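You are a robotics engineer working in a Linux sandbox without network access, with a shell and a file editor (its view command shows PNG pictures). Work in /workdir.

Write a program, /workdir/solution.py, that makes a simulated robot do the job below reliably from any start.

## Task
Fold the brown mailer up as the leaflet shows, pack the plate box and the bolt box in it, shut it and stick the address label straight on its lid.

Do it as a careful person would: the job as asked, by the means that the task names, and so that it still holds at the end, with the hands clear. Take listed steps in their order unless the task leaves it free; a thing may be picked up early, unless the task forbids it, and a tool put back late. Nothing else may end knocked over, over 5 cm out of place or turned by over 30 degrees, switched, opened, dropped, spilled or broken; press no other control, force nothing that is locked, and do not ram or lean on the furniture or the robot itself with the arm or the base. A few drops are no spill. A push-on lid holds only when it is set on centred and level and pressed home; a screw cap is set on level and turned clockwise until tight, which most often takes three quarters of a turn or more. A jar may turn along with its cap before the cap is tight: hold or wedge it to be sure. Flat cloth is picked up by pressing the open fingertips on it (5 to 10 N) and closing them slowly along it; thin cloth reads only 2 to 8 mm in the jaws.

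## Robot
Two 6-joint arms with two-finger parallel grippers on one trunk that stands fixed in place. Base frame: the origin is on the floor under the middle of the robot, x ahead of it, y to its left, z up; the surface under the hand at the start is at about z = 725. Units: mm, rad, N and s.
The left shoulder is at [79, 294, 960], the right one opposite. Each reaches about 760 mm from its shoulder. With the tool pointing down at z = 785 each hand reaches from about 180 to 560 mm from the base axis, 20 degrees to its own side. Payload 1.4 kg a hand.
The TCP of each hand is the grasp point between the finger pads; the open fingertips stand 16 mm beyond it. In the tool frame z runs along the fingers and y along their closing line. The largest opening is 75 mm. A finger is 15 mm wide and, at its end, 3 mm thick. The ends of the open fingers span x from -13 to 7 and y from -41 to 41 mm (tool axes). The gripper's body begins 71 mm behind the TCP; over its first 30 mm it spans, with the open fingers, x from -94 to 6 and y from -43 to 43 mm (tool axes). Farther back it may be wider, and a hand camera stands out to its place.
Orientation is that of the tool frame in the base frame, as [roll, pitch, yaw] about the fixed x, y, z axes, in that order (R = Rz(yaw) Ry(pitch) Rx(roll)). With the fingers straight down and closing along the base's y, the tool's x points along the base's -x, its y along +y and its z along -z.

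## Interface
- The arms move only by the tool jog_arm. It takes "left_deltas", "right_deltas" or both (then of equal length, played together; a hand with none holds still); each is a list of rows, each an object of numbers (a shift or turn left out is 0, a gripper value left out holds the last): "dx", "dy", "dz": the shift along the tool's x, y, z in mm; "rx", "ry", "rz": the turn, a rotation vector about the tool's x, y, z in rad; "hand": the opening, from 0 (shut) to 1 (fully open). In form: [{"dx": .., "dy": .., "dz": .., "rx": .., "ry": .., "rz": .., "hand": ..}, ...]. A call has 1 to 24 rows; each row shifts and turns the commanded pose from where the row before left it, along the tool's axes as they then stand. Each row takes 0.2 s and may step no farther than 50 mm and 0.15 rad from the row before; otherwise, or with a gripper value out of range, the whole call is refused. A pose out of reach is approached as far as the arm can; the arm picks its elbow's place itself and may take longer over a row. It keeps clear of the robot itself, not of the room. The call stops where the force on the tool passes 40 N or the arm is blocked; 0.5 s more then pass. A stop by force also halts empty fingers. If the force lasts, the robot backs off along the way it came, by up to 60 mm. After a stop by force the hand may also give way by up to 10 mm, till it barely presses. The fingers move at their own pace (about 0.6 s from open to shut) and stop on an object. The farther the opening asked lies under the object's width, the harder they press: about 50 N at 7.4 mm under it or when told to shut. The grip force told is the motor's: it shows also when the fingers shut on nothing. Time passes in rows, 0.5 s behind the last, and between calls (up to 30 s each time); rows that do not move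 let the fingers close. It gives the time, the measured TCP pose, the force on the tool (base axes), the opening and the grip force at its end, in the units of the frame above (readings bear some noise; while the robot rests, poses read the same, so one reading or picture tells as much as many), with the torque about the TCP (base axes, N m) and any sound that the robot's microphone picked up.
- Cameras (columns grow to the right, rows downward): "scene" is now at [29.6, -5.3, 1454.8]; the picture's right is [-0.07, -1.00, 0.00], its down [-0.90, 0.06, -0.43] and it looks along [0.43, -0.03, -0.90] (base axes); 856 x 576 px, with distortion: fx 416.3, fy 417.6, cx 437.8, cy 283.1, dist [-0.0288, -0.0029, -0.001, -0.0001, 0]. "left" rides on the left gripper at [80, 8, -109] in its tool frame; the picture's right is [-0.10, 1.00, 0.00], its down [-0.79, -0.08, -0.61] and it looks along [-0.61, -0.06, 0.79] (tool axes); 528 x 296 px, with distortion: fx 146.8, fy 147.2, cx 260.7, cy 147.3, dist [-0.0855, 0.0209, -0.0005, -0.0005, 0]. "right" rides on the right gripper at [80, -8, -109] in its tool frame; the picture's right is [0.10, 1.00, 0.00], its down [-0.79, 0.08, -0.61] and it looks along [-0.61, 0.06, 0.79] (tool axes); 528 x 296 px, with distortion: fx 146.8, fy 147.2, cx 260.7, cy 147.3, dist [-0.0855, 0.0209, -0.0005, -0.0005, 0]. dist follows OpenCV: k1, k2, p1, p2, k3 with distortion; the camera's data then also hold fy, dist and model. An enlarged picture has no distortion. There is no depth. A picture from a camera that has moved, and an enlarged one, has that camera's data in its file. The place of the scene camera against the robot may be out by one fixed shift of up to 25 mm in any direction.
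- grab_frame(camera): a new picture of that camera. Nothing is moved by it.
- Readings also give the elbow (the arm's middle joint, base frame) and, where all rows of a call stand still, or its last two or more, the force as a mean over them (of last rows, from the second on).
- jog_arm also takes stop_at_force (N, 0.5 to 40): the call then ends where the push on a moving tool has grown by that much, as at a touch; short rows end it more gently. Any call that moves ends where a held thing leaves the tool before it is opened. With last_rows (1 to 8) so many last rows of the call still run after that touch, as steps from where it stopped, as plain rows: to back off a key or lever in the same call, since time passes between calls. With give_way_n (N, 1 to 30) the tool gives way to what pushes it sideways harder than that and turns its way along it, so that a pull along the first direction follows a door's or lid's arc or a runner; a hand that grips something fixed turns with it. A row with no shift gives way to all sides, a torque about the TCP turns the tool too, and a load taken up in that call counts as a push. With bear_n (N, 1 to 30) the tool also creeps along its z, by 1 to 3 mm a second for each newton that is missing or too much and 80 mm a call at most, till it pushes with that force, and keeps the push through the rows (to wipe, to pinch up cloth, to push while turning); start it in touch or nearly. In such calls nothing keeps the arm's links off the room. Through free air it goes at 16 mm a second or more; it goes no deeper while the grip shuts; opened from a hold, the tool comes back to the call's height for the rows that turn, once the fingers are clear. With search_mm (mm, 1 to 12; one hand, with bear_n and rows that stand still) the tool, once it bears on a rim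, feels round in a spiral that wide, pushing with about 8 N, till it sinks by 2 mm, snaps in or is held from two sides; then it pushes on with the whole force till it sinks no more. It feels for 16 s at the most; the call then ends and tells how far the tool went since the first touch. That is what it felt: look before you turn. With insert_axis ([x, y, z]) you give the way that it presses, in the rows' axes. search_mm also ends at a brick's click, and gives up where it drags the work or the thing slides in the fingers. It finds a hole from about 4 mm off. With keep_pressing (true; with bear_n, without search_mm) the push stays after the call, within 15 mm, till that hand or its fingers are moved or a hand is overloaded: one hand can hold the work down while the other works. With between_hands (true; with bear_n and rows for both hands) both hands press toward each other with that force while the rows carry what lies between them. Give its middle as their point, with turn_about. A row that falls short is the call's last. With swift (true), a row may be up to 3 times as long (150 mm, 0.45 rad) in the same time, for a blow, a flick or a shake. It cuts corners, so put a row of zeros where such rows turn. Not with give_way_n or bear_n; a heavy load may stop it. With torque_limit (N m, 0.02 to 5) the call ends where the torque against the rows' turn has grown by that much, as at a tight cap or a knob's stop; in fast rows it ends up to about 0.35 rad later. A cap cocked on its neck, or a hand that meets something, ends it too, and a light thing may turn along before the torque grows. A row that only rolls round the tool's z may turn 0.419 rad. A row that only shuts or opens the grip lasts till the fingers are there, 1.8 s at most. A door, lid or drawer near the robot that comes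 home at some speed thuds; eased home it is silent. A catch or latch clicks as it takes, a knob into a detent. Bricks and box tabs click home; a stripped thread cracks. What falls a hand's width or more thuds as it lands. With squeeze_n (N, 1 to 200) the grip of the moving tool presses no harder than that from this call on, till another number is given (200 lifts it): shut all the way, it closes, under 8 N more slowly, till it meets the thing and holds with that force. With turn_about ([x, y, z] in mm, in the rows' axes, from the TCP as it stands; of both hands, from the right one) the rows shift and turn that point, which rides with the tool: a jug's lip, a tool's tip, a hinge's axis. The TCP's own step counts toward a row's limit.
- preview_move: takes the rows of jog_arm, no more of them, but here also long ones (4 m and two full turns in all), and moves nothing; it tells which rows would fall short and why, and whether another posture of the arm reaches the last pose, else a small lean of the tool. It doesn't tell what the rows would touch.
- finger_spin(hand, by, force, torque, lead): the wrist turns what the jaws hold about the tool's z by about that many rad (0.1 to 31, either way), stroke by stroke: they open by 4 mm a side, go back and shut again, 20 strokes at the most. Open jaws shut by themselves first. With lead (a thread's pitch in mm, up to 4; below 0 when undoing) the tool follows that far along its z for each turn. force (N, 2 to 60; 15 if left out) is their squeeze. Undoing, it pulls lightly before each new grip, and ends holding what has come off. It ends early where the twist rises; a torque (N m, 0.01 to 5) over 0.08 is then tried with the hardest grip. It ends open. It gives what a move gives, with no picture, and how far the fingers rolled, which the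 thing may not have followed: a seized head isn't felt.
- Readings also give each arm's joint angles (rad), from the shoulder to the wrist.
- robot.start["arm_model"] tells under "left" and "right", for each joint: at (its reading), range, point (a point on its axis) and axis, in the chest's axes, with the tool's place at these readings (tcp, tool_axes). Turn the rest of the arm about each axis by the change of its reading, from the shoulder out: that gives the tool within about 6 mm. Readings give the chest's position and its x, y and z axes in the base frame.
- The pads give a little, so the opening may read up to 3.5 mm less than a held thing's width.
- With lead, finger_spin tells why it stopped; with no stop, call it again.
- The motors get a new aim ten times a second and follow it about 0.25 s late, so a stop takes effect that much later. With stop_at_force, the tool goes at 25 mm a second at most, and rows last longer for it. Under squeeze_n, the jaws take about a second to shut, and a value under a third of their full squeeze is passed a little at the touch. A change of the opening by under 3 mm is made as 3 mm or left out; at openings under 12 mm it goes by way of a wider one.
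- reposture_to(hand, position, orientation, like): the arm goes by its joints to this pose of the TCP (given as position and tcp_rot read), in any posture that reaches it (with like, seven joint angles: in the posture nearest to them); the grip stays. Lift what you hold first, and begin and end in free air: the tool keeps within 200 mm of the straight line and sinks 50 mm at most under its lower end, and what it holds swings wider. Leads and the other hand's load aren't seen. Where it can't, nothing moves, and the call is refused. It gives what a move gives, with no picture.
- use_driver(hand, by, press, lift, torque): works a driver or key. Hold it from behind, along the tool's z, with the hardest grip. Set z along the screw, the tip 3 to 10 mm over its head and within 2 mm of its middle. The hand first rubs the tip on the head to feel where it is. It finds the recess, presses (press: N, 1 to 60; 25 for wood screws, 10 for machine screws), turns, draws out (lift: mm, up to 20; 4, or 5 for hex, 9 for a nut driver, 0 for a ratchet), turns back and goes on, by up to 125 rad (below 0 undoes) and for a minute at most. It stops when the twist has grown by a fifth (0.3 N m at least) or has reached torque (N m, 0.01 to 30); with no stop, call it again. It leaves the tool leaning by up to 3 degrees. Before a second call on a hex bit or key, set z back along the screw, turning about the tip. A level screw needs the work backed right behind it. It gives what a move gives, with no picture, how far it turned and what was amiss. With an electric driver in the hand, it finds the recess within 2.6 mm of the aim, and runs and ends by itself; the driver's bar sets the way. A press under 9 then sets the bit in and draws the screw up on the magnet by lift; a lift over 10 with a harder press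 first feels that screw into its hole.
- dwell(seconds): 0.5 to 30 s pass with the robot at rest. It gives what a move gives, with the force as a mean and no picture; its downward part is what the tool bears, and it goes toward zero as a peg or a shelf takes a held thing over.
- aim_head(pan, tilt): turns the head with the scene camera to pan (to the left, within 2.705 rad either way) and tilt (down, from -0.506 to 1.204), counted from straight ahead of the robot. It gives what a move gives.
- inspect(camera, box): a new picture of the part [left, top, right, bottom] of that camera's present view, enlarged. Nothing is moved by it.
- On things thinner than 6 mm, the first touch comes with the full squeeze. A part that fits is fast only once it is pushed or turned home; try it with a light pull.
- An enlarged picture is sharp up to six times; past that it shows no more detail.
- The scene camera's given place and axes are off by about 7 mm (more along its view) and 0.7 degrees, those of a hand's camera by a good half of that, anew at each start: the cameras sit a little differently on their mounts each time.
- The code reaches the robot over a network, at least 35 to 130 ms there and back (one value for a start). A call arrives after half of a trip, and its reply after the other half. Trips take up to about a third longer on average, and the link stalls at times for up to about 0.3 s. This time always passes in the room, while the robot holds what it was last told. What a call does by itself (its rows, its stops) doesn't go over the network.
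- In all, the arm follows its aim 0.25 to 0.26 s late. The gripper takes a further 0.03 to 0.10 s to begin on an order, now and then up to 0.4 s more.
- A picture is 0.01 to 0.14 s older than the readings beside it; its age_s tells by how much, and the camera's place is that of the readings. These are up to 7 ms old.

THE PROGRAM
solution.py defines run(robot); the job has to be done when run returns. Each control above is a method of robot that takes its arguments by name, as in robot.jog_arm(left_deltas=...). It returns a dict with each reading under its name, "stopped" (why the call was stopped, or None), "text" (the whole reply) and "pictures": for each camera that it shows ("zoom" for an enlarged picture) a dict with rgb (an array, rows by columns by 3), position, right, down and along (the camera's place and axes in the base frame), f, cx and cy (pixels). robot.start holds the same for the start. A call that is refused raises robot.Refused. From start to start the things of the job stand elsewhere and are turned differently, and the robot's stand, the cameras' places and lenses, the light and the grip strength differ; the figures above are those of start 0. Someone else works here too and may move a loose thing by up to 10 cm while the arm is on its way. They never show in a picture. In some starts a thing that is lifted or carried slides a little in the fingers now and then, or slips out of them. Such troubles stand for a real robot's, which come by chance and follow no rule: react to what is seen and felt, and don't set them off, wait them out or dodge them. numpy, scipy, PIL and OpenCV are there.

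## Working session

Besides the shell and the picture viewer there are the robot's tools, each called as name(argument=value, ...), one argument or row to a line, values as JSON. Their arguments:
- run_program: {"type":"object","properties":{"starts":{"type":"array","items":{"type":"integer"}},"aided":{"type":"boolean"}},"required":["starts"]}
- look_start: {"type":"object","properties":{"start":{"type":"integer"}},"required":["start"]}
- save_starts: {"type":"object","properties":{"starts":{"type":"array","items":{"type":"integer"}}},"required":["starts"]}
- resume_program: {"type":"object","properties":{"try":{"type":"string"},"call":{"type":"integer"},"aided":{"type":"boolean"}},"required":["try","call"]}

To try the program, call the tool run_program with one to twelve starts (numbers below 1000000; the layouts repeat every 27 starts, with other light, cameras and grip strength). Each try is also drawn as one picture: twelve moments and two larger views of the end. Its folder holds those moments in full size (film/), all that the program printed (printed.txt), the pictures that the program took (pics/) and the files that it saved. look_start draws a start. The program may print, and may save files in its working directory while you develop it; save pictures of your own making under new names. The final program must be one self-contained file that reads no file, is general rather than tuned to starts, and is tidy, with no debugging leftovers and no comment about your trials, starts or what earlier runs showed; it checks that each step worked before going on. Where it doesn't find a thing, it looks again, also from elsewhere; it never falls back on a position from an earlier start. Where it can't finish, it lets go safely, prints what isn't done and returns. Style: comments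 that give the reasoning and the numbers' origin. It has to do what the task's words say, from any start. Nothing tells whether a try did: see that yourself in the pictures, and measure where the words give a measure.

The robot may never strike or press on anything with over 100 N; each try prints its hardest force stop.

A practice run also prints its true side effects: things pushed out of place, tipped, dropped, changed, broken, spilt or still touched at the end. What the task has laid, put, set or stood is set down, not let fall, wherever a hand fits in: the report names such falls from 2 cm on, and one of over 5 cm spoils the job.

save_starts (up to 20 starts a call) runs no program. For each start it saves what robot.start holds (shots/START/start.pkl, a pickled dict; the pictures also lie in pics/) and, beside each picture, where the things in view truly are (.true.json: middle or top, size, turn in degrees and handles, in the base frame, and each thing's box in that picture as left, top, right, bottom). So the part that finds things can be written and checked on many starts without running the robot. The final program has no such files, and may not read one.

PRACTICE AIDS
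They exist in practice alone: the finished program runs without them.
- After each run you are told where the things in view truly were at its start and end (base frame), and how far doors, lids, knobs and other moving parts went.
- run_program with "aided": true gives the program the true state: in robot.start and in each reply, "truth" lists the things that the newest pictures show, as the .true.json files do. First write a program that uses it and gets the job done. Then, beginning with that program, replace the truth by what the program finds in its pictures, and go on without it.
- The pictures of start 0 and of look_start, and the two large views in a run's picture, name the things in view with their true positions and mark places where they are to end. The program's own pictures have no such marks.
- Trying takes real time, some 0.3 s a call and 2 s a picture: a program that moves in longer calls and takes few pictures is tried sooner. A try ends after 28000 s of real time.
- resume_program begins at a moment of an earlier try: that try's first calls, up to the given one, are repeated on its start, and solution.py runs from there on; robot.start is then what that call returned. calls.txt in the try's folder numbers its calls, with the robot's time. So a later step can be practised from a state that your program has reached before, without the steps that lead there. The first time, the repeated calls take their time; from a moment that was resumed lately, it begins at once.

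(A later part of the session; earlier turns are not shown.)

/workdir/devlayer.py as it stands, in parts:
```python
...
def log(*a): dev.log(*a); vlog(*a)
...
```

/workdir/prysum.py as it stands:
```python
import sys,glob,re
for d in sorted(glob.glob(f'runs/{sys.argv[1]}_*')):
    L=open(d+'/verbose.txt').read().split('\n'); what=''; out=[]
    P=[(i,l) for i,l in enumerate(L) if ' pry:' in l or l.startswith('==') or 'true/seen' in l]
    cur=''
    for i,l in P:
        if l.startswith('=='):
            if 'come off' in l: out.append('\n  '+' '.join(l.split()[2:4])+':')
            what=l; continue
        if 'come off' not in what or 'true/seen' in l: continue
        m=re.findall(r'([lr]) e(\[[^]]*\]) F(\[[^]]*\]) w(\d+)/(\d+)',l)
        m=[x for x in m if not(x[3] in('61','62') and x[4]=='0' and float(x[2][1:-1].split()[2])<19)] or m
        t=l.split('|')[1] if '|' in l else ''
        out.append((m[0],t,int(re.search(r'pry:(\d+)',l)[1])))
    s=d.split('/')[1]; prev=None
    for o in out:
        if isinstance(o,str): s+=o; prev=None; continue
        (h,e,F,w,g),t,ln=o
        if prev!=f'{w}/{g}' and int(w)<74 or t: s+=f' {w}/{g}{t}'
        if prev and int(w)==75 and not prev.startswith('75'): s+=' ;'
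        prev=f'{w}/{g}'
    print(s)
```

```bash
cd /workdir && python3 prysum.py 117 | cut -c1-230 | head -70
```

```text
117_start0
  left side: 66/6 64/10 61/8 Linner=43 Ltop=3 73/0 Linner=16 Ltop=0 ;
  right side: 68/11 68/10 62/6 Rinner=40 Rtop=6 73/0 Rinner=15 Rtop=1 ;
117_start1
  left side: 67/13 61/11 Linner=44 Ltop=3 74/0 Linner=17 Ltop=1 ;
  right side: 67/7 66/13 62/9 Rinner=43 Rtop=3 73/0 Rinner=17 Rtop=1
117_start14
  left side: 67/10 66/9 61/9 Linner=43 Ltop=3 74/0 Linner=16 Ltop=1 ;
  right side: 66/7 66/8 62/8 Rinner=41 Rtop=5 74/0 Rinner=15 Rtop=1 ;
117_start15
  left side: 67/15 67/14 62/6 Linner=39 Ltop=8 74/0 Linner=14 Ltop=1 ;
  right side: 66/5 65/13 61/12 Rinner=45 Rtop=2 73/0 Rinner=18 75/0 Rtop=0 ;
117_start17
  left side: 66/7 62/11 ; 67/14 62/8 Linner=44 Ltop=4 73/0 Linner=17 Ltop=1 ;
  right side: 66/8 59/7 Rinner=44 74/0 Rinner=17 ;
117_start19
  left side: 66/6 64/12 61/8 Linner=43 Ltop=4 74/0 Linner=16 Ltop=1 ;
  right side: 67/14 66/13 62/7 Rinner=41 Rtop=6 73/0 Rinner=15 Rtop=1 ;
117_start22
  left side: 66/7 65/12 62/10 Linner=44 Ltop=3 73/0 Linner=16 Ltop=1 ;
  right side: 66/8 60/6 Rinner=44 Rtop=2 73/0 Rinner=18 Rtop=-0 ;
117_start25
  left side:
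117_start26
117_start3
  left side: ; 67/15 67/14 62/8 Linner=42 Ltop=5 73/0 Linner=16 Ltop=1 ;
  right side: 66/6 59/7 56/0 ; 66/5 50/6 47/1 ; 66/5 56/6 53/0 ; 66/4 57/7 52/1 ; 66/4 54/7 53/10 ;
  right side: 66/4 58/6 55/1 ; 66/3 51/6 48/1 ; 65/3 57/4 54/0 ; ; 65/1 55/6 52/0 ; 65/1 54/9 ;
  right side: 65/1 50/6 47/0 ; 65/2 51/0 48/0 ; 65/0 56/6 53/0 ; 65/0 52/0 49/0 ; 64/0 54/0 51/0 ;
  right side: 65/0 56/4 51/0 ; 64/0 50/5 49/14 ; 65/0 51/5 48/0 ; 64/0 52/1 49/0 ; 65/0 49/0 46/0 ;
117_start4
  left side: 67/9 67/10 61/12 Linner=43 Ltop=4 74/0 Linner=17 Ltop=0 ;
  right side: 66/9 61/7 Rinner=42 Rtop=4 74/0 Rinner=17 Rtop=0 ;
117_start9
  left side: 66/7 66/8 62/12 Linner=44 Ltop=2 74/0 Linner=18 75/0 Ltop=0 ;
  right side: 67/12 67/9 61/11 Rinner=45 Rtop=3 73/0 Rinner=17 Rtop=1 ;
```

```bash
cd /workdir && X='travel|reckon' W=175 ./L 60 117_start3 | head -60; grep -h reckon runs/117_start{0,19}/verbose.txt | awk 'NR%5==0' | cut -c1-150 | head -14
```

```text
 look share 0.82 moved [ 0 -0.] 0.0
 true/seen | err [ 1 -1.] -0.2
== 250s right side come off th
 arrange from [326 44.] 192 worth [-320 -320 -320 -320.] to [415 -27.] -79 worth 20
 route cost 150 space 15
 slide 11 of 11 worth 49 25 [-149 -41.] [ 0 0 -10.] 20 [ 83 103.] [ 0 3 -10.]
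 approach 0.77
 slid miss [0 1 0.] bias [ 5 -1 0.] miss [-2 2 0.] bias [-2 -1 0.]
 look share 0.08 moved [13 -1.] 0.8
 true/seen | err [ 51 -84.] 75.4
 search 0.06 [364 -57 725.] 321
 look share 0.07 moved [10 10.] 0.3
 true/seen | err [ 13 -100.] 115.5
 arranged [416 -40.] 281 worth [ 15 -319 15 -320.]
 holder left free 56 apart 37 at [-65 -17 3.] z [ 1 -2 -10.] x [ 5 -8 2.]
 approach 0.09
 search 0.05 [364 -60 725.] 321
 BLOCKED the right side does not come off the table: the flap does not come up
 look share 0.08 moved [-0 0.] 0.1
 true/seen | err [ 52 -84.] 75.6
 search 0.08 [373 -56 725.] 322
 look share 0.08 moved [3 5.] -0.9
 true/seen | err [ 14 -97.] 115.4
== 415s right side come off th RETRY
 sight bolt box scene [544 239 734.] -11.6 local [-247 181 9.] 66.9
 arranged [416 -40.] 282 worth [ 16 -319 16 -320.]
 holder left free 61 apart 37 at [-65 -17 3.] z [ 1 -2 -10.] x [ 5 -8 2.]
 approach 0.09
 search 0.05 [367 -59 725.] 321
 BLOCKED the right side does not come off the table: the flap does not come up
 look share 0.09 moved [1 0.] -0.2
 true/seen | err [ 52 -84.] 75.4
 search 0.09 [364 -44 725.] 317
 look share 0.08 moved [7 5.] -0.3
 true/seen | err [ 8 -88.] 111.1
== 520s right side come off th RETRY
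 arranged [417 -41.] 281 worth [ 15 -319 15 -320.]
 holder left free 61 apart 37 at [-65 -17 3.] z [ 1 -2 -10.] x [ 5 -8 2.]
 approach 0.08
 search 0.05 [364 -60 725.] 321
 BLOCKED the right side does not come off the table: the flap does not come up
 look share 0.09 moved [1 0.] -0.1
 true/seen | err [ 52 -84.] 75.2
 search 0.08 [375 -56 725.] 321
 look share 0.08 moved [-1 4.] -1.6
 true/seen | err [ 12 -94.] 113.2
== 624s right side come off th RETRY
 arranged [417 -41.] 281 worth [ 15 -319 15 -320.]
 holder left free 61 apart 37 at [-65 -17 3.] z [ 1 -2 -10.] x [ 5 -8 2.]
 approach 0.09
 search 0.06 [366 -59 725.] 321
 BLOCKED the right side does not come off the table: the flap does not come up
 look share 0.09 moved [0 0.] -0.0
 true/seen | err [ 52 -85.] 75.2
 search 0.08 [374 -56 725.] 321
 look share 0.08 moved [-0 6.] -1.9
 true/seen | err [ 12 -95.] 113.2
CRASH GiveUp('the right side does not come off the table') run:2764 persist:2454 fold_walls:2499 ensure:2439
SNAP 1 728s crash: | [366.0, 43.0 -154 | plate [-117 -295 9.] -14.0 t0 | bolt [-246 -100 8.] -37.0 t0 | addre [239 372 74.] 40.0 t0
END real 989s cpu 73s sim 728s calls 424
reckon 0.5 l [4 3 -2][10 -14 -4] vs [0 1 0][4 -0 -1] r [-5 -1 -1][-3 16 -4] vs [-1 -0 -0][-2 5 -1]
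reckon 0.5 l [-7 -1 -1][-7 21 1] vs [2 3 0][2 0 1] r [-4 -5 -5][-10 15 -7] vs [2 -1 -1][-3 0 -4]
reckon 0.5 l [3 5 -0][7 0 1] vs [2 3 0][2 1 1] r [-1 1 -2][-2 6 6] vs [2 -1 -1][-4 0 -1]
reckon 5 l [5 1 0][-3 -13 -4] vs [6 3 -0][ 1 -13 -3] r [-3 -2 2][5 5 -1] vs [33 27 52][96 -58 -4]
reckon 5 l [3 3 -2][5 -4 6] vs [1 1 -2][-0 1 5] r [5 9 2][23 -13 1] vs [3 -5 5][1 -1 -5]
reckon 0.5 l [14 -1 14][-9 -40 12] vs [-1 1 1][4 2 5] r [-11 5 -2][5 27 2] vs [-2 2 -0][-2 5 1]
reckon 0.5 l [2 -5 8][-12 -17 -1] vs [-0 -0 3][ 1 -10 -1] r [-3 4 -2][4 8 3] vs [-2 2 -0][-2 5 1]
reckon 0.5 l [-2 -1 -1][-2 9 6] vs [1 1 -1][1 2 5] r [6 3 2][10 -18 1] vs [0 -1 0][-0 -3 0]
reckon 8 l [ 5 -10 10][-19 -21 -9] vs [-15 -13 8][-24 26 -19] r [-5 -6 -0][-9 13 3] vs [43 20 65][45 -81 -9]
reckon 1 l [-1 2 0][6 -3 4] vs [-20 5 -13][17 41 -11] r [4 1 2][-0 -3 3] vs [40 3 34][-17 -81 -1]
reckon 7 l [5 4 5][1 -1 14] vs [ 4 -13 31][-36 -38 -14] r [3 3 2][9 2 -3] vs [39 24 42][86 -64 -16]
```

```bash
cd /workdir && grep -v "travel\|reckon" runs/117_start3/log.txt | sed -n 4,24p | cut -c1-170; X='reckon|travel' W=150 ./V 117_start3 '== 250s' 36 | tail -31
```

```text
   sight bolt box scene [546. 188. 735.] 17.6 local [ -46. -313.   10.] 57.3
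   sight label scene [ 312. -414.  800.] -114.4 local [-250.  300.   75.] -74.8
   search 0.72 [310. -23. 725.] 140
   calibrated misses [23. 20. 14. 36. 14. 25. 18. 29. 12. 27. 13. 57. 46. 10. 24. 13. 22.  1.] scene 0.76 [  1.   9. -19.] [  5.  -1.   7. -30.  15.   1. -47. -14.  24.  
   look share 0.75 moved [-0.  0.] 0.0
      true/seen | err [ 2. -1.] -0.3
   sight bolt box scene [546. 193. 734.] 17.8 local [ -44. -306.    9.] 57.1
   sight label scene [ 315. -398.  800.] -114.4 local [-239.  298.   75.] -75.1
== 128s left side come off the
   arrange from [319. -16.] 141 worth [-320. -320. -320. -320.] to [345.  13.] -101 worth 26
   route cost 87 space 18
   slide 12 of 14 worth 41 14 [-199.  -37.] [ 4. -4. -9.] 22 [-75. 147.] [  0.   3. -10.]
   approach 0.69
   slid miss [-2.  4.  0.] bias [-0.  3.  0.] miss [-2.  2.  0.] bias [-3.  2.  0.]
   look share 0.04 moved [ 8. 16.] 0.3
      true/seen | err [ -4. -51.] 49.3
   search 0.84 [325.  45. 725.] 192
   look share 0.82 moved [-1.  1.] -0.0
      true/seen | err [ 1. -1.] -0.2
   arranged [326.  44.] 192 worth [  20. -231.   20. -320.]
   holder right free 182 apart 26 at [55. 34.  3.] z [ 2. -4. -9.] x [ 5. -8.  4.]
275 draw l e[4 1 -1] F[-2 0 10] w0/36 
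276 draw l e[1 -0 -1] F[-2 0 14] w0/36 
278 draw r e[2 2 1] F[-1 0 10] w0/38 
279 draw r e[0 1 -0] F[0 -0 13] w0/38 
281 draw l e[-9 -4 -1] F[-5 -3 10] w0/36 r e[-0 -10 1] F[2 -6 12] w0/39 | M[326 41 727]-168
283 draw l e[-5 2 -1] F[-7 -2 12] w0/35 r e[-2 -6 0] F[0 -7 12] w0/40 | M[327 34 726]-168
285 draw l e[-10 14 -2] F[-5 4 11] w0/36 r e[9 -1 0] F[5 -3 13] w0/39 
286 draw l e[-1 9 -2] F[-6 4 14] w0/36 r e[15 4 0] F[6 -1 12] w0/38 | M[327 38 727]-166
287 draw l e[1 -3 -1] F[-7 5 13] w0/35 r e[-23 4 1] F[4 0 2] w0/38 | M[328 45 727]-162
289 draw l e[-0 1 -1] F[-7 6 14] w0/36 r e[-9 4 -0] F[-3 3 8] w0/39 
291 draw l e[-14 11 -1] F[-7 7 13] w0/36 r e[17 16 -1] F[3 5 15] w0/39 
293 draw l e[5 -6 -1] F[-7 2 12] w0/36 r e[29 9 -1] F[6 4 14] w0/38 | M[326 53 727]-160
295 draw l e[ 7 -12 -0] F[-3 -2 14] w0/35 r e[1 -7 0] F[6 2 12] w0/39 | M[329 56 727]-155
297 draw l e[38 -21 -1] F[7 -3 17] w0/35 r e[-28 -16 -1] F[8 -1 7] w0/38 | M[358 50 727]-150
300 draw l e[13 -4 -1] F[8 -6 12] w0/36 r e[-16 -0 -2] F[-6 -2 10] w0/38 | M[364 44 727]-153
301 draw l e[-0 3 -1] F[7 -3 10] w0/36 r e[-4 -0 -3] F[-6 0 11] w0/38 
303 draw l e[0 1 -1] F[5 1 14] w0/36 r e[-1 2 -3] F[-8 -1 12] w0/38 
 slid miss [0 1 0] bias [5 -1 0] miss [-2 2 0] bias [-2 -1 0]
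306 draw l e[1 -1 -3] F[1 0 -0] w0/35 r e[2 1 -3] F[-4 0 -1] w0/39 
 look share 0.08 moved [13 -1] 0.8
 true/seen | err [51 -84] 75.4
 search 0.06 [364 -57 725] 321
 look share 0.07 moved [10 10] 0.3
 true/seen | err [ 13 -100] 115.5
 arranged [416 -40] 281 worth [ 15 -319 15 -320]
 holder left free 56 apart 37 at [-65 -17 3] z [ 1 -2 -10] x [5 -8 2]
 approach 0.09
 search 0.05 [364 -60 725] 321
323 hold l[2 -0 10] 
325 hold l[1 1 16] 
329 pry l[2 1 15] r e[1 1 4] F[1 -1 1] w75/0 
```

```bash
cd /workdir && python3 - <<'EOF'
import glob,re,pickle
for d in sorted(glob.glob('runs/11[57]_*')):
    L=[re.sub(r' +',' ',l.replace('. ',' ').replace('.]',']').replace('[ ','[')).strip() for l in open(d+'/log.txt')]
    try: edge=pickle.load(open(d+'/left_side_come_off_the.pkl','rb'))['edge']
    except Exception: edge=0
    out=[]
    for i,l in enumerate(L):
        if l.startswith('slide'):
            a=next(x for x in L[i::-1] if x.startswith('arrange from'))
            a=re.sub(r' worth \[[^]]*\]','',a)[13:]
            lk=next((x for x in L[i:] if x.startswith('look')),''); 
            m=re.match(r'look share (\S+) moved (\[.*\]) (\S+)',lk)
            if m and (float(m[1])<0.6 or abs(float(m[3]))>6): out.append(f"   {a} {l.split(' worth')[0][5:]} {re.findall(r'[0-9] (.-?[0-9]+ -?[0-9]+.) ',l)} -> {m[1]} {m[2]} {m[3]} {next((x for x in L[i:] if 'err' in x),'').split('|')[-1]}")
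    print(d[5:],'edge',edge,'slides',sum(l.startswith('slide') for l in L),*out,sep='\n' if 0 else ' ')
EOF
```

```text
115_start0 edge 201.0 slides 2    [404 -49] -55 to [400 -40] -90 worth 25  6 of 6 ['[-86 -40]', '[199 -37]'] -> 0.92 [0 -1] 13.6  err [2 1] -0.4
115_start10 edge 240.0 slides 2
115_start14 edge 195.0 slides 30
115_start17 edge 249.0 slides 5    [383 52] -71 to [400 60] -90 worth 26  4 of 4 ['[-86 -40]', '[199 -37]'] -> 0.93 [-0 -7] 7.4  err [6 -1] 0.4
115_start19 edge 282.0 slides 4
115_start22 edge 240.0 slides 5
115_start25 edge 243.0 slides 3
115_start3 edge 189.0 slides 8    [319 -16] 141 to [355 0] -98 worth 22  12 of 15 ['[-199 -37]', '-4 -9]', '[-75 221]'] -> 0.09 [-19 15] 1.2  err [-7 12] 61.2    [334 5] 176 to [355 0] -98 worth 22  11 of 11 ['[-149 -41]', '-3 -10]', '[75 147]'] -> 0.07 [25 10] 4.2  err [18 -60] 27.2    [344 33] 238 to [355 0] -98 worth 22  5 of 5 ['[-86 -40]', '[75 221]'] -> 0.93 [-17 -6] -7.4  err [2 -2] -0.4    [351 18] 255 to [355 -20] -74 worth 26  6 of 6 ['[-86 -40]', '[75 221]'] -> 0.93 [-18 5] -12.6  err [2 -2] -0.6
117_start0 edge 201.0 slides 5    [403 -49] -55 to [400 -47] -87 worth 26  6 of 6 ['[-86 -40]', '[199 -37]'] -> 0.91 [1 -2] 10.4  err [3 1] 0.1
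117_start1 edge 195.0 slides 17    [349 30] -87 to [370 60] -101 worth 15  4 of 4 ['[-86 -40]', '[75 221]'] -> 0.92 [20 -3] 6.5  err [-0 -1] -0.1    [350 26] -112 to [375 33] -93 worth 14  4 of 4 ['[-86 -40]', '[75 221]'] -> 0.91 [1 -3] -6.6  err [1 -0] -0.2
117_start14 edge 195.0 slides 3
117_start15 edge 192.0 slides 3    [359 181] -109 to [365 180] -71 worth 26  6 of 6 ['[-86 -40]', '[199 -37]'] -> 0.92 [-0 1] -10.8  err [-2 2] -0.1
117_start17 edge 249.0 slides 4
117_start19 edge 282.0 slides 4    [436 -68] -86 to [395 0] -114 worth 24  6 of 6 ['[-141 86]', '[141 86]'] -> 0.90 [13 14] 6.4  err [-12 2] 0.4
117_start22 edge 240.0 slides 7
117_start25 edge 243.0 slides 0
117_start26 edge 0 slides 0
117_start3 edge 189.0 slides 2    [319 -16] 141 to [345 13] -101 worth 26  12 of 14 ['[-199 -37]', '-4 -9]', '[-75 147]'] -> 0.04 [8 16] 0.3  err [-4 -51] 49.3    [326 44] 192 to [415 -27] -79 worth 20  11 of 11 ['[-149 -41]', '[83 103]'] -> 0.08 [13 -1] 0.8  err [51 -84] 75.4
117_start4 edge 246.0 slides 7    [528 243] 155 to [400 187] -130 worth 26  10 of 10 ['[-86 -40]', '-4 -9]', '[75 221]'] -> 0.05 [2 0] 4.0  err [-38 -36] 28.0    [438 223] 206 to [400 187] -130 worth 26  5 of 5 ['[-86 -40]', '[75 221]'] -> 0.94 [-25 2] -9.0  err [0 1] 0.0    [418 205] 221 to [395 200] -66 worth 22  10 of 10 ['[-149 -41]', '-3 -10]', '[130 41]'] -> 0.91 [-3 -0] -15.2  err [2 2] -0.2
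117_start9 edge 204.0 slides 13    [497 -147] 78 to [380 -93] -138 worth 26  12 of 17 ['[86 40]', '-5 -9]', '[-199 37]'] -> 0.05 [13 -7] 2.0  err [-43 2] 25.1    [454 -62] 154 to [380 -93] -138 worth 26  9 of 9 ['[86 -40]', '-3 -10]', '[-75 221]'] -> 0.87 [-16 -4] -11.6  err [7 -2] -0.6    [389 -79] 210 to [390 -87] -69 worth 26  11 of 11 ['[-84 -102]', '[75 147]'] -> 0.06 [-22 -13] -6.3  err [-13 -3] 13.0    [390 -70] 271 to [390 -87] -69 worth 26  4 of 4 ['[-86 -40]', '[199 -37]'] -> 0.91 [-1 -3] -6.8  err [7 -2] -0.5    [479 -81] 306 to [325 -53] -133 worth 23  10 of 10 ['[-149 41]', '-2 -10]', '[86 40]'] -> 0.11 [-2 -5] 10.2  err [-27 41] -20.4    [355 -90] 258 to [325 -53] -133 worth 23  6 of 6 ['[-86 -40]', '[75 221]'] -> 0.84 [8 20] 9.0  err [7 -1] -0.7    [326 -58] 229 to [370 -87] -103 worth 21  5 of 5 ['[-86 -40]', '[75 221]'] -> 0.94 [-1 -18] -7.8  err [7 -1] -0.1
```

View /workdir/runs/117_start3/film.png

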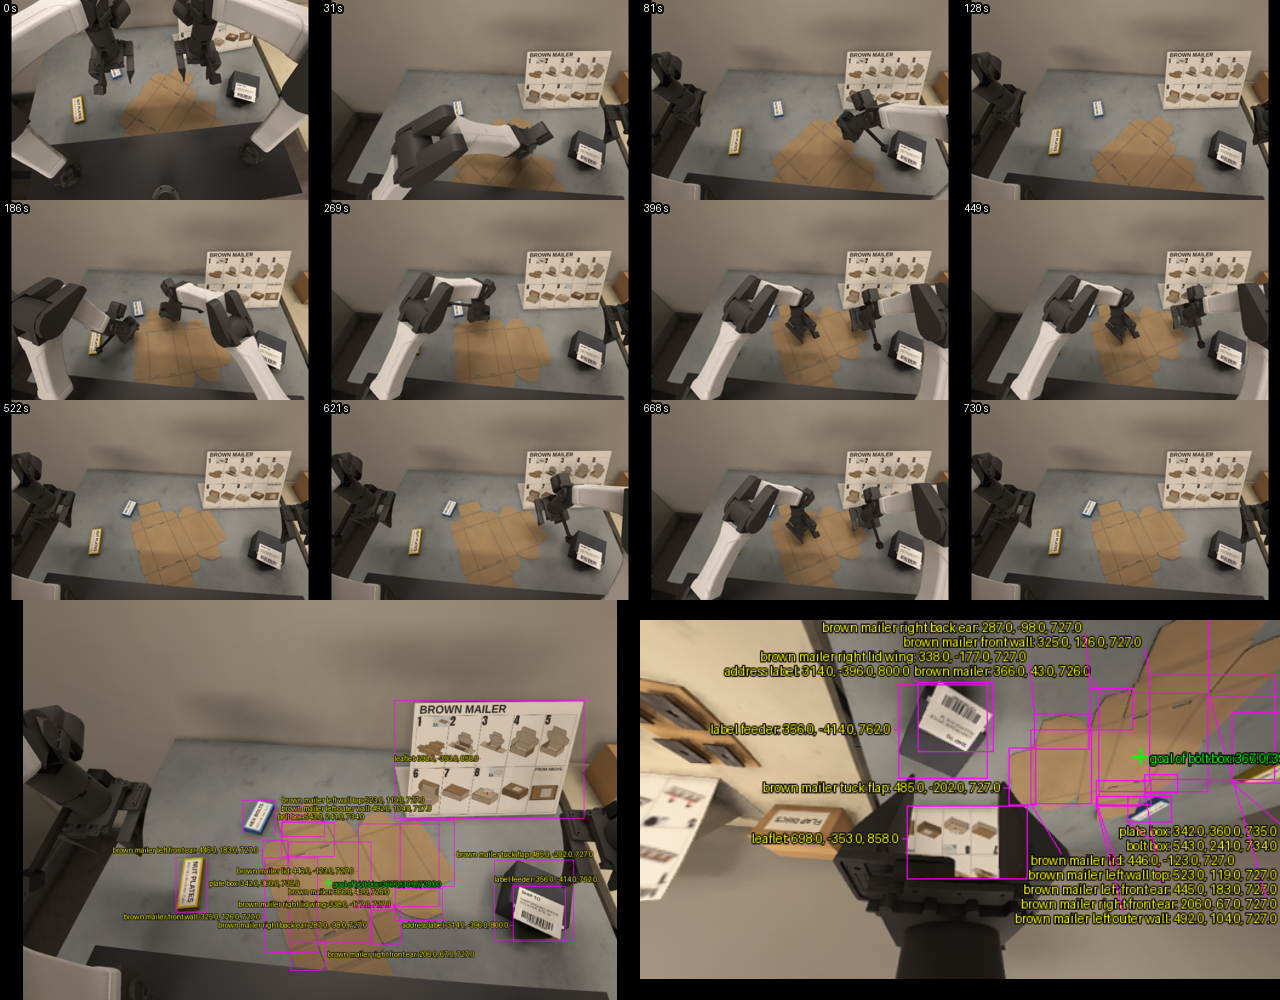

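```bash
cd /workdir && sed -i "s/if 'come off' in l: out/if re.search('come off|wall stand', l): out/; s/if 'come off' not in what or/if not re.search('come off|wall stand', what) or/" prysum.py && python3 prysum.py 117 | grep -v " side:" | cut -c1-260 | awk '/^117/{n=0} {n++; if(n<=5) print}'
```

```text
117_start0
  front wall: 69/12 67/11 front=28 74/0 front=8 ; 67/7 66/10 59/4 front=52 73/0 front=22 ;
  back wall: 72/0 61/15 61/14 57/3 Lwing=28 71/0 Lwing=9 72/0 61/15 61/14 53/6 Lwing=58 71/0 Lwing=26 73/0
117_start1
  front wall: 66/2 60/8 58/11 67/3 55/6 52/1 ; 66/3 52/5 48/2 ; 66/3 55/5 52/1 ; 66/4 52/5 50/3
  front wall: 66/2 61/12 58/14 ; 68/10 65/0 ; 68/9 68/8 65/9 front=27 74/0 front=8 ; 67/9 67/8 59/6 front=51 73/0 front=21
  front wall:
  back wall: 72/0 60/6 59/10 56/3 Rwing=28 72/0 Rwing=8 73/0 61/13 52/0 Rwing=24 71/0 72/0
117_start14
  front wall: 66/3 64/8 64/9 ; 67/4 57/13 52/0 ; 66/5 52/5 48/0 ; 66/4 52/4 49/1 67/10 63/0
  front wall: 67/2 63/8 62/8 67/4 56/10 50/0 67/3 52/4 48/1 ; 66/3 55/4 52/0 67/3 51/4 48/2 ;
  front wall: 66/1 62/9 ; 67/4 55/5 53/3 ; ; 67/4 55/4 50/1 ; 67/4 55/4 52/2 ; 66/4 51/5 47/1 ;
  front wall: 66/1 60/9 57/11 ; 66/4 54/2 51/1 ; 66/4 50/3 48/3 ; 67/4 58/5 55/1 ; 66/3 54/6 49/1 ;
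117_start15
  front wall: 67/5 66/9 64/12 front=26 74/0 front=7 ; 68/8 68/9 60/1 front=53 74/0 front=22 ;
  back wall: 73/0 60/7 59/12 55/0 Lwing=25 72/0 Lwing=7 60/8 55/0 Lwing=34 72/0 Lwing=12 72/1 72/0 61/13 57/1 Lwing=41 72/0 Lwing=15 73/0 61/12 57/0 Lwing=45 72/0 Lwing=18 73/0 73/0 Lwing=16 61/13 58/2 Lwing=46 72/0 Lwing=19 73/1
  back wall: 73/0 60/5 58/8 55/1 Lwing=48 72/0 Lwing=20 60/11 60/10 57/0 Lwing=50 72/0 Lwing=22 61/12 60/11 56/0 Lwing=53 71/0 Lwing=23 72/0 72/0 Lwing=21 60/12 56/0 Lwing=53 72/0 Lwing=24 72/0 Lwing=22 60/11 60/12 56/0 Lwing=53 71/0 Lwing=25 72/1
  back wall: 60/4 55/10 55/9 73/1 73/0 60/6 57/10 53/0 Lwing=54 72/0 Lwing=26 60/8 56/0 Lwing=57 72/0 Lwing=27 60/10 60/11 56/0 Lwing=59 72/0 Lwing=28 73/0 73/0 Lwing=24 61/11 61/12 56/0 Lwing=56 71/0 Lwing=28 72/0
117_start17
  front wall: 67/5 62/14 62/13 ; 68/14 66/11 front=28 74/0 front=8 ; 68/13 68/12 60/4 front=54 74/0 front=23 ;
  back wall: 72/0 60/12 58/10 Rwing=29 72/0 Rwing=9 73/0 61/14 52/0 Rwing=24 71/0 72/0
117_start19
  front wall: 68/8 66/10 front=26 74/0 front=6 ; 68/8 67/10 59/3 front=50 73/0 front=22 ;
  back wall: 72/0 60/9 59/9 Lwing=27 72/0 Lwing=7 61/14 54/0 Lwing=55 71/0 Lwing=24 73/0
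117_start22
  front wall: 62/1 68/6 66/10 62/0 ;
  front wall: 67/5 65/10 62/0 ; 68/10 65/0 ; 68/9 64/0 ; 68/8 65/9 front=26 74/0 front=7 ; 68/10 60/2 front=52 74/0 front=22 ;
  back wall: 61/1 73/0 61/1 60/9 58/6 Rwing=28 71/0 Rwing=8 61/1 72/0 61/1 60/9 52/0 Rwing=54 71/0 Rwing=23 72/0
117_start25
117_start26
117_start3
117_start4
  front wall: 66/4 64/10 ; 66/4 52/4 49/1 ; 67/6 64/8 62/12 front=26 74/0 front=6 ; 67/10 67/11 59/0 front=21
  back wall: 72/0 60/10 60/11 57/9 Lwing=28 72/0 Lwing=8 73/0 60/11 60/10 53/0 Lwing=54 71/0 Lwing=23 73/0
117_start9
  front wall: 69/15 67/10 front=27 74/0 front=8 ; 68/9 68/8 60/4 front=51 74/0 front=21 ;
  back wall: 72/0 60/9 60/8 57/3 Lwing=28 71/0 Lwing=7 72/1 72/0 60/12 52/0 Lwing=50 71/0 Lwing=23 73/0
```

```bash
cd /workdir && X='reckon|travel' W=150 ./V 117_start14 '== 286s' 42 | cut -c1-130; X='reckon|travel' W=150 ./V 117_start9 'front wall stand' 60 | grep -v "draw\|slid" | head -26 | cut -c1-130
```

```text
== 286s front wall stand
 arrange from [399 162] -82 worth [ 13 -198] to [440 133] -74 worth 26
 route cost 8 space 34
 slide 4 of 4 worth 50 25 [-84 -102] [ 0 0 -10] 19 [127 86] [4 4 -9]
 approach 0.93
306 draw l e[-1 1 -0] F[1 1 9] w0/43 
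306 draw l e[-0 0 -0] F[1 -2 17] w0/42 
310 draw r e[4 -3 -2] F[0 0 8] w0/43 
311 draw r e[1 -2 -2] F[2 -2 15] w0/43 
313 draw l e[-7 -5 -0] F[-5 -1 10] w0/43 r e[ 2 -12 -4] F[-0 -6 13] w0/43 | M[403 158 727]-81
314 draw l e[-1 -1 -1] F[-4 -4 14] w0/42 r e[1 -3 -3] F[-2 -5 11] w0/44 | M[419 149 726]-77
315 draw l e[2 2 -1] F[-5 -5 12] w0/43 r e[2 3 -3] F[1 -8 12] w0/43 | M[435 140 726]-74
317 draw l e[-1 0 -1] F[1 1 13] w0/42 r e[-4 -3 -5] F[1 -1 13] w0/42 
319 draw l e[2 1 -1] F[-3 -0 13] w0/43 r e[2 2 -4] F[-2 -5 12] w0/42 
320 draw l e[-1 -0 -1] F[2 1 12] w0/42 r e[-4 -3 -4] F[1 3 12] w0/43 
322 draw l e[2 1 -1] F[-4 -1 14] w0/42 r e[2 2 -4] F[-4 -1 12] w0/43 
323 draw l e[-1 -1 -1] F[2 1 13] w0/43 r e[-4 -3 -5] F[3 -1 13] w0/43 
325 draw l e[1 1 -1] F[-3 -2 12] w0/42 r e[2 2 -5] F[-3 -5 12] w0/43 
327 draw l e[-0 -1 -1] F[2 2 10] w0/43 r e[-4 -3 -4] F[1 2 12] w0/44 
 slid miss [1 -0 0] bias [0 -0 0] miss [3 -3 0] bias [1 -0 0]
330 draw l e[-3 0 -3] F[0 0 -0] w0/42 r e[3 -1 -6] F[1 -1 -1] w0/43 
 look share 0.92 moved [-9 -3] 0.7
 true/seen | err [0 1] 0.7
 arranged [435 141] -73 worth [ 25 -127]
 holder right free 24 apart 40 at [73 9 3] z [-4 0 -9] x [-9 0 4]
 approach 0.92
346 hold r[0 0 10] 
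348 hold r[-1 -1 15] 
353 pry l e[-2 4 4] F[0 -1 0] w75/0 r[-0 -0 16] 
355 pry l e[-6 -1 -2] F[-0 0 10] w74/0 r[-0 -2 15] 
357 pry l e[-5 -4 -3] F[2 3 18] w74/0 r[-0 -0 16] 
358 pry l e[-0 -0 -0] F[4 1 19] w74/0 r[-1 -1 15] 
359 pry l e[1 7 2] F[1 -1 16] w66/3 r[-1 -1 16] 
360 pry l e[-0 2 -0] F[2 0 18] w64/8 r[1 -1 17] 
362 pry l e[-0 -0 -0] F[2 -2 19] w64/9 r[-0 -1 16] 
364 pry l e[1 -1 -0] F[1 1 19] w75/0 r[-1 -1 16] 
365 pry l e[3 3 2] F[1 0 10] w75/0 r[-0 -1 16] 
367 let_go l e[0 2 -1] F[1 1 -2] w75/0 r[-0 -1 16] 
368 pry l e[-2 -1 1] F[0 -1 1] w75/0 r[-0 -1 16] 
370 pry l e[-4 -1 0] F[0 0 10] w74/0 r[-1 1 15] 
372 pry l e[-5 -6 -5] F[3 3 17] w74/0 r[-1 -0 15] 
373 pry l e[-1 0 -0] F[2 2 17] w74/0 r[-1 0 14] 
== 393s front wall stand
 arrange from [386 -87] 284 worth [-5 -39] to [455 -80] -53 worth 26
 route cost 16 space 20
 approach 0.94
 look share 0.91 moved [-2 -13] -1.4
 true/seen | err [7 -2] -0.1
 arranged [444 -86] 306 worth [ 22 -209]
 holder right free 27 apart 40 at [43 0 3] z [-6 0 -8] x [-8 0 6]
 approach 0.93
455 hold r[1 0 10] 
457 hold r[0 3 16] 
463 pry l e[2 2 4] F[0 -0 0] w75/0 r[1 2 16] 
466 pry l e[-6 3 -1] F[-1 0 11] w75/0 r[1 1 16] 
468 pry l e[-7 2 -4] F[-0 -0 21] w75/0 r[1 2 16] 
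469 pry l e[-0 2 -0] F[-1 -1 22] w75/0 r[1 3 16] 
470 pry l e[0 4 0] F[-0 -5 21] w69/15 r[0 0 16] 
471 pry l e[-0 2 0] F[-0 -0 23] w69/15 r[1 2 15] 
474 pry l e[2 2 -0] F[1 -6 20] w67/10 r[0 1 16] | front=27
475 pry l e[0 -1 -1] F[0 -2 22] w74/0 r[1 3 15] | front=8
477 pry l e[5 -2 3] F[-1 -0 11] w75/0 r[1 -0 17] 
479 let_go l e[-0 0 -2] F[2 -1 -1] w75/0 r[0 1 16] 
480 pry l e[-2 3 2] F[-1 1 1] w75/0 r[-0 1 16] 
483 pry l e[-5 4 -1] F[0 1 11] w75/0 r[0 1 17] 
486 pry l e[-6 1 -4] F[-1 1 22] w75/0 r[0 1 15] 
486 pry l e[-0 2 -0] F[-1 -1 22] w75/0 r[1 1 15] 
487 pry l e[-0 5 0] F[1 -2 21] w68/9 r[0 0 16] 
```

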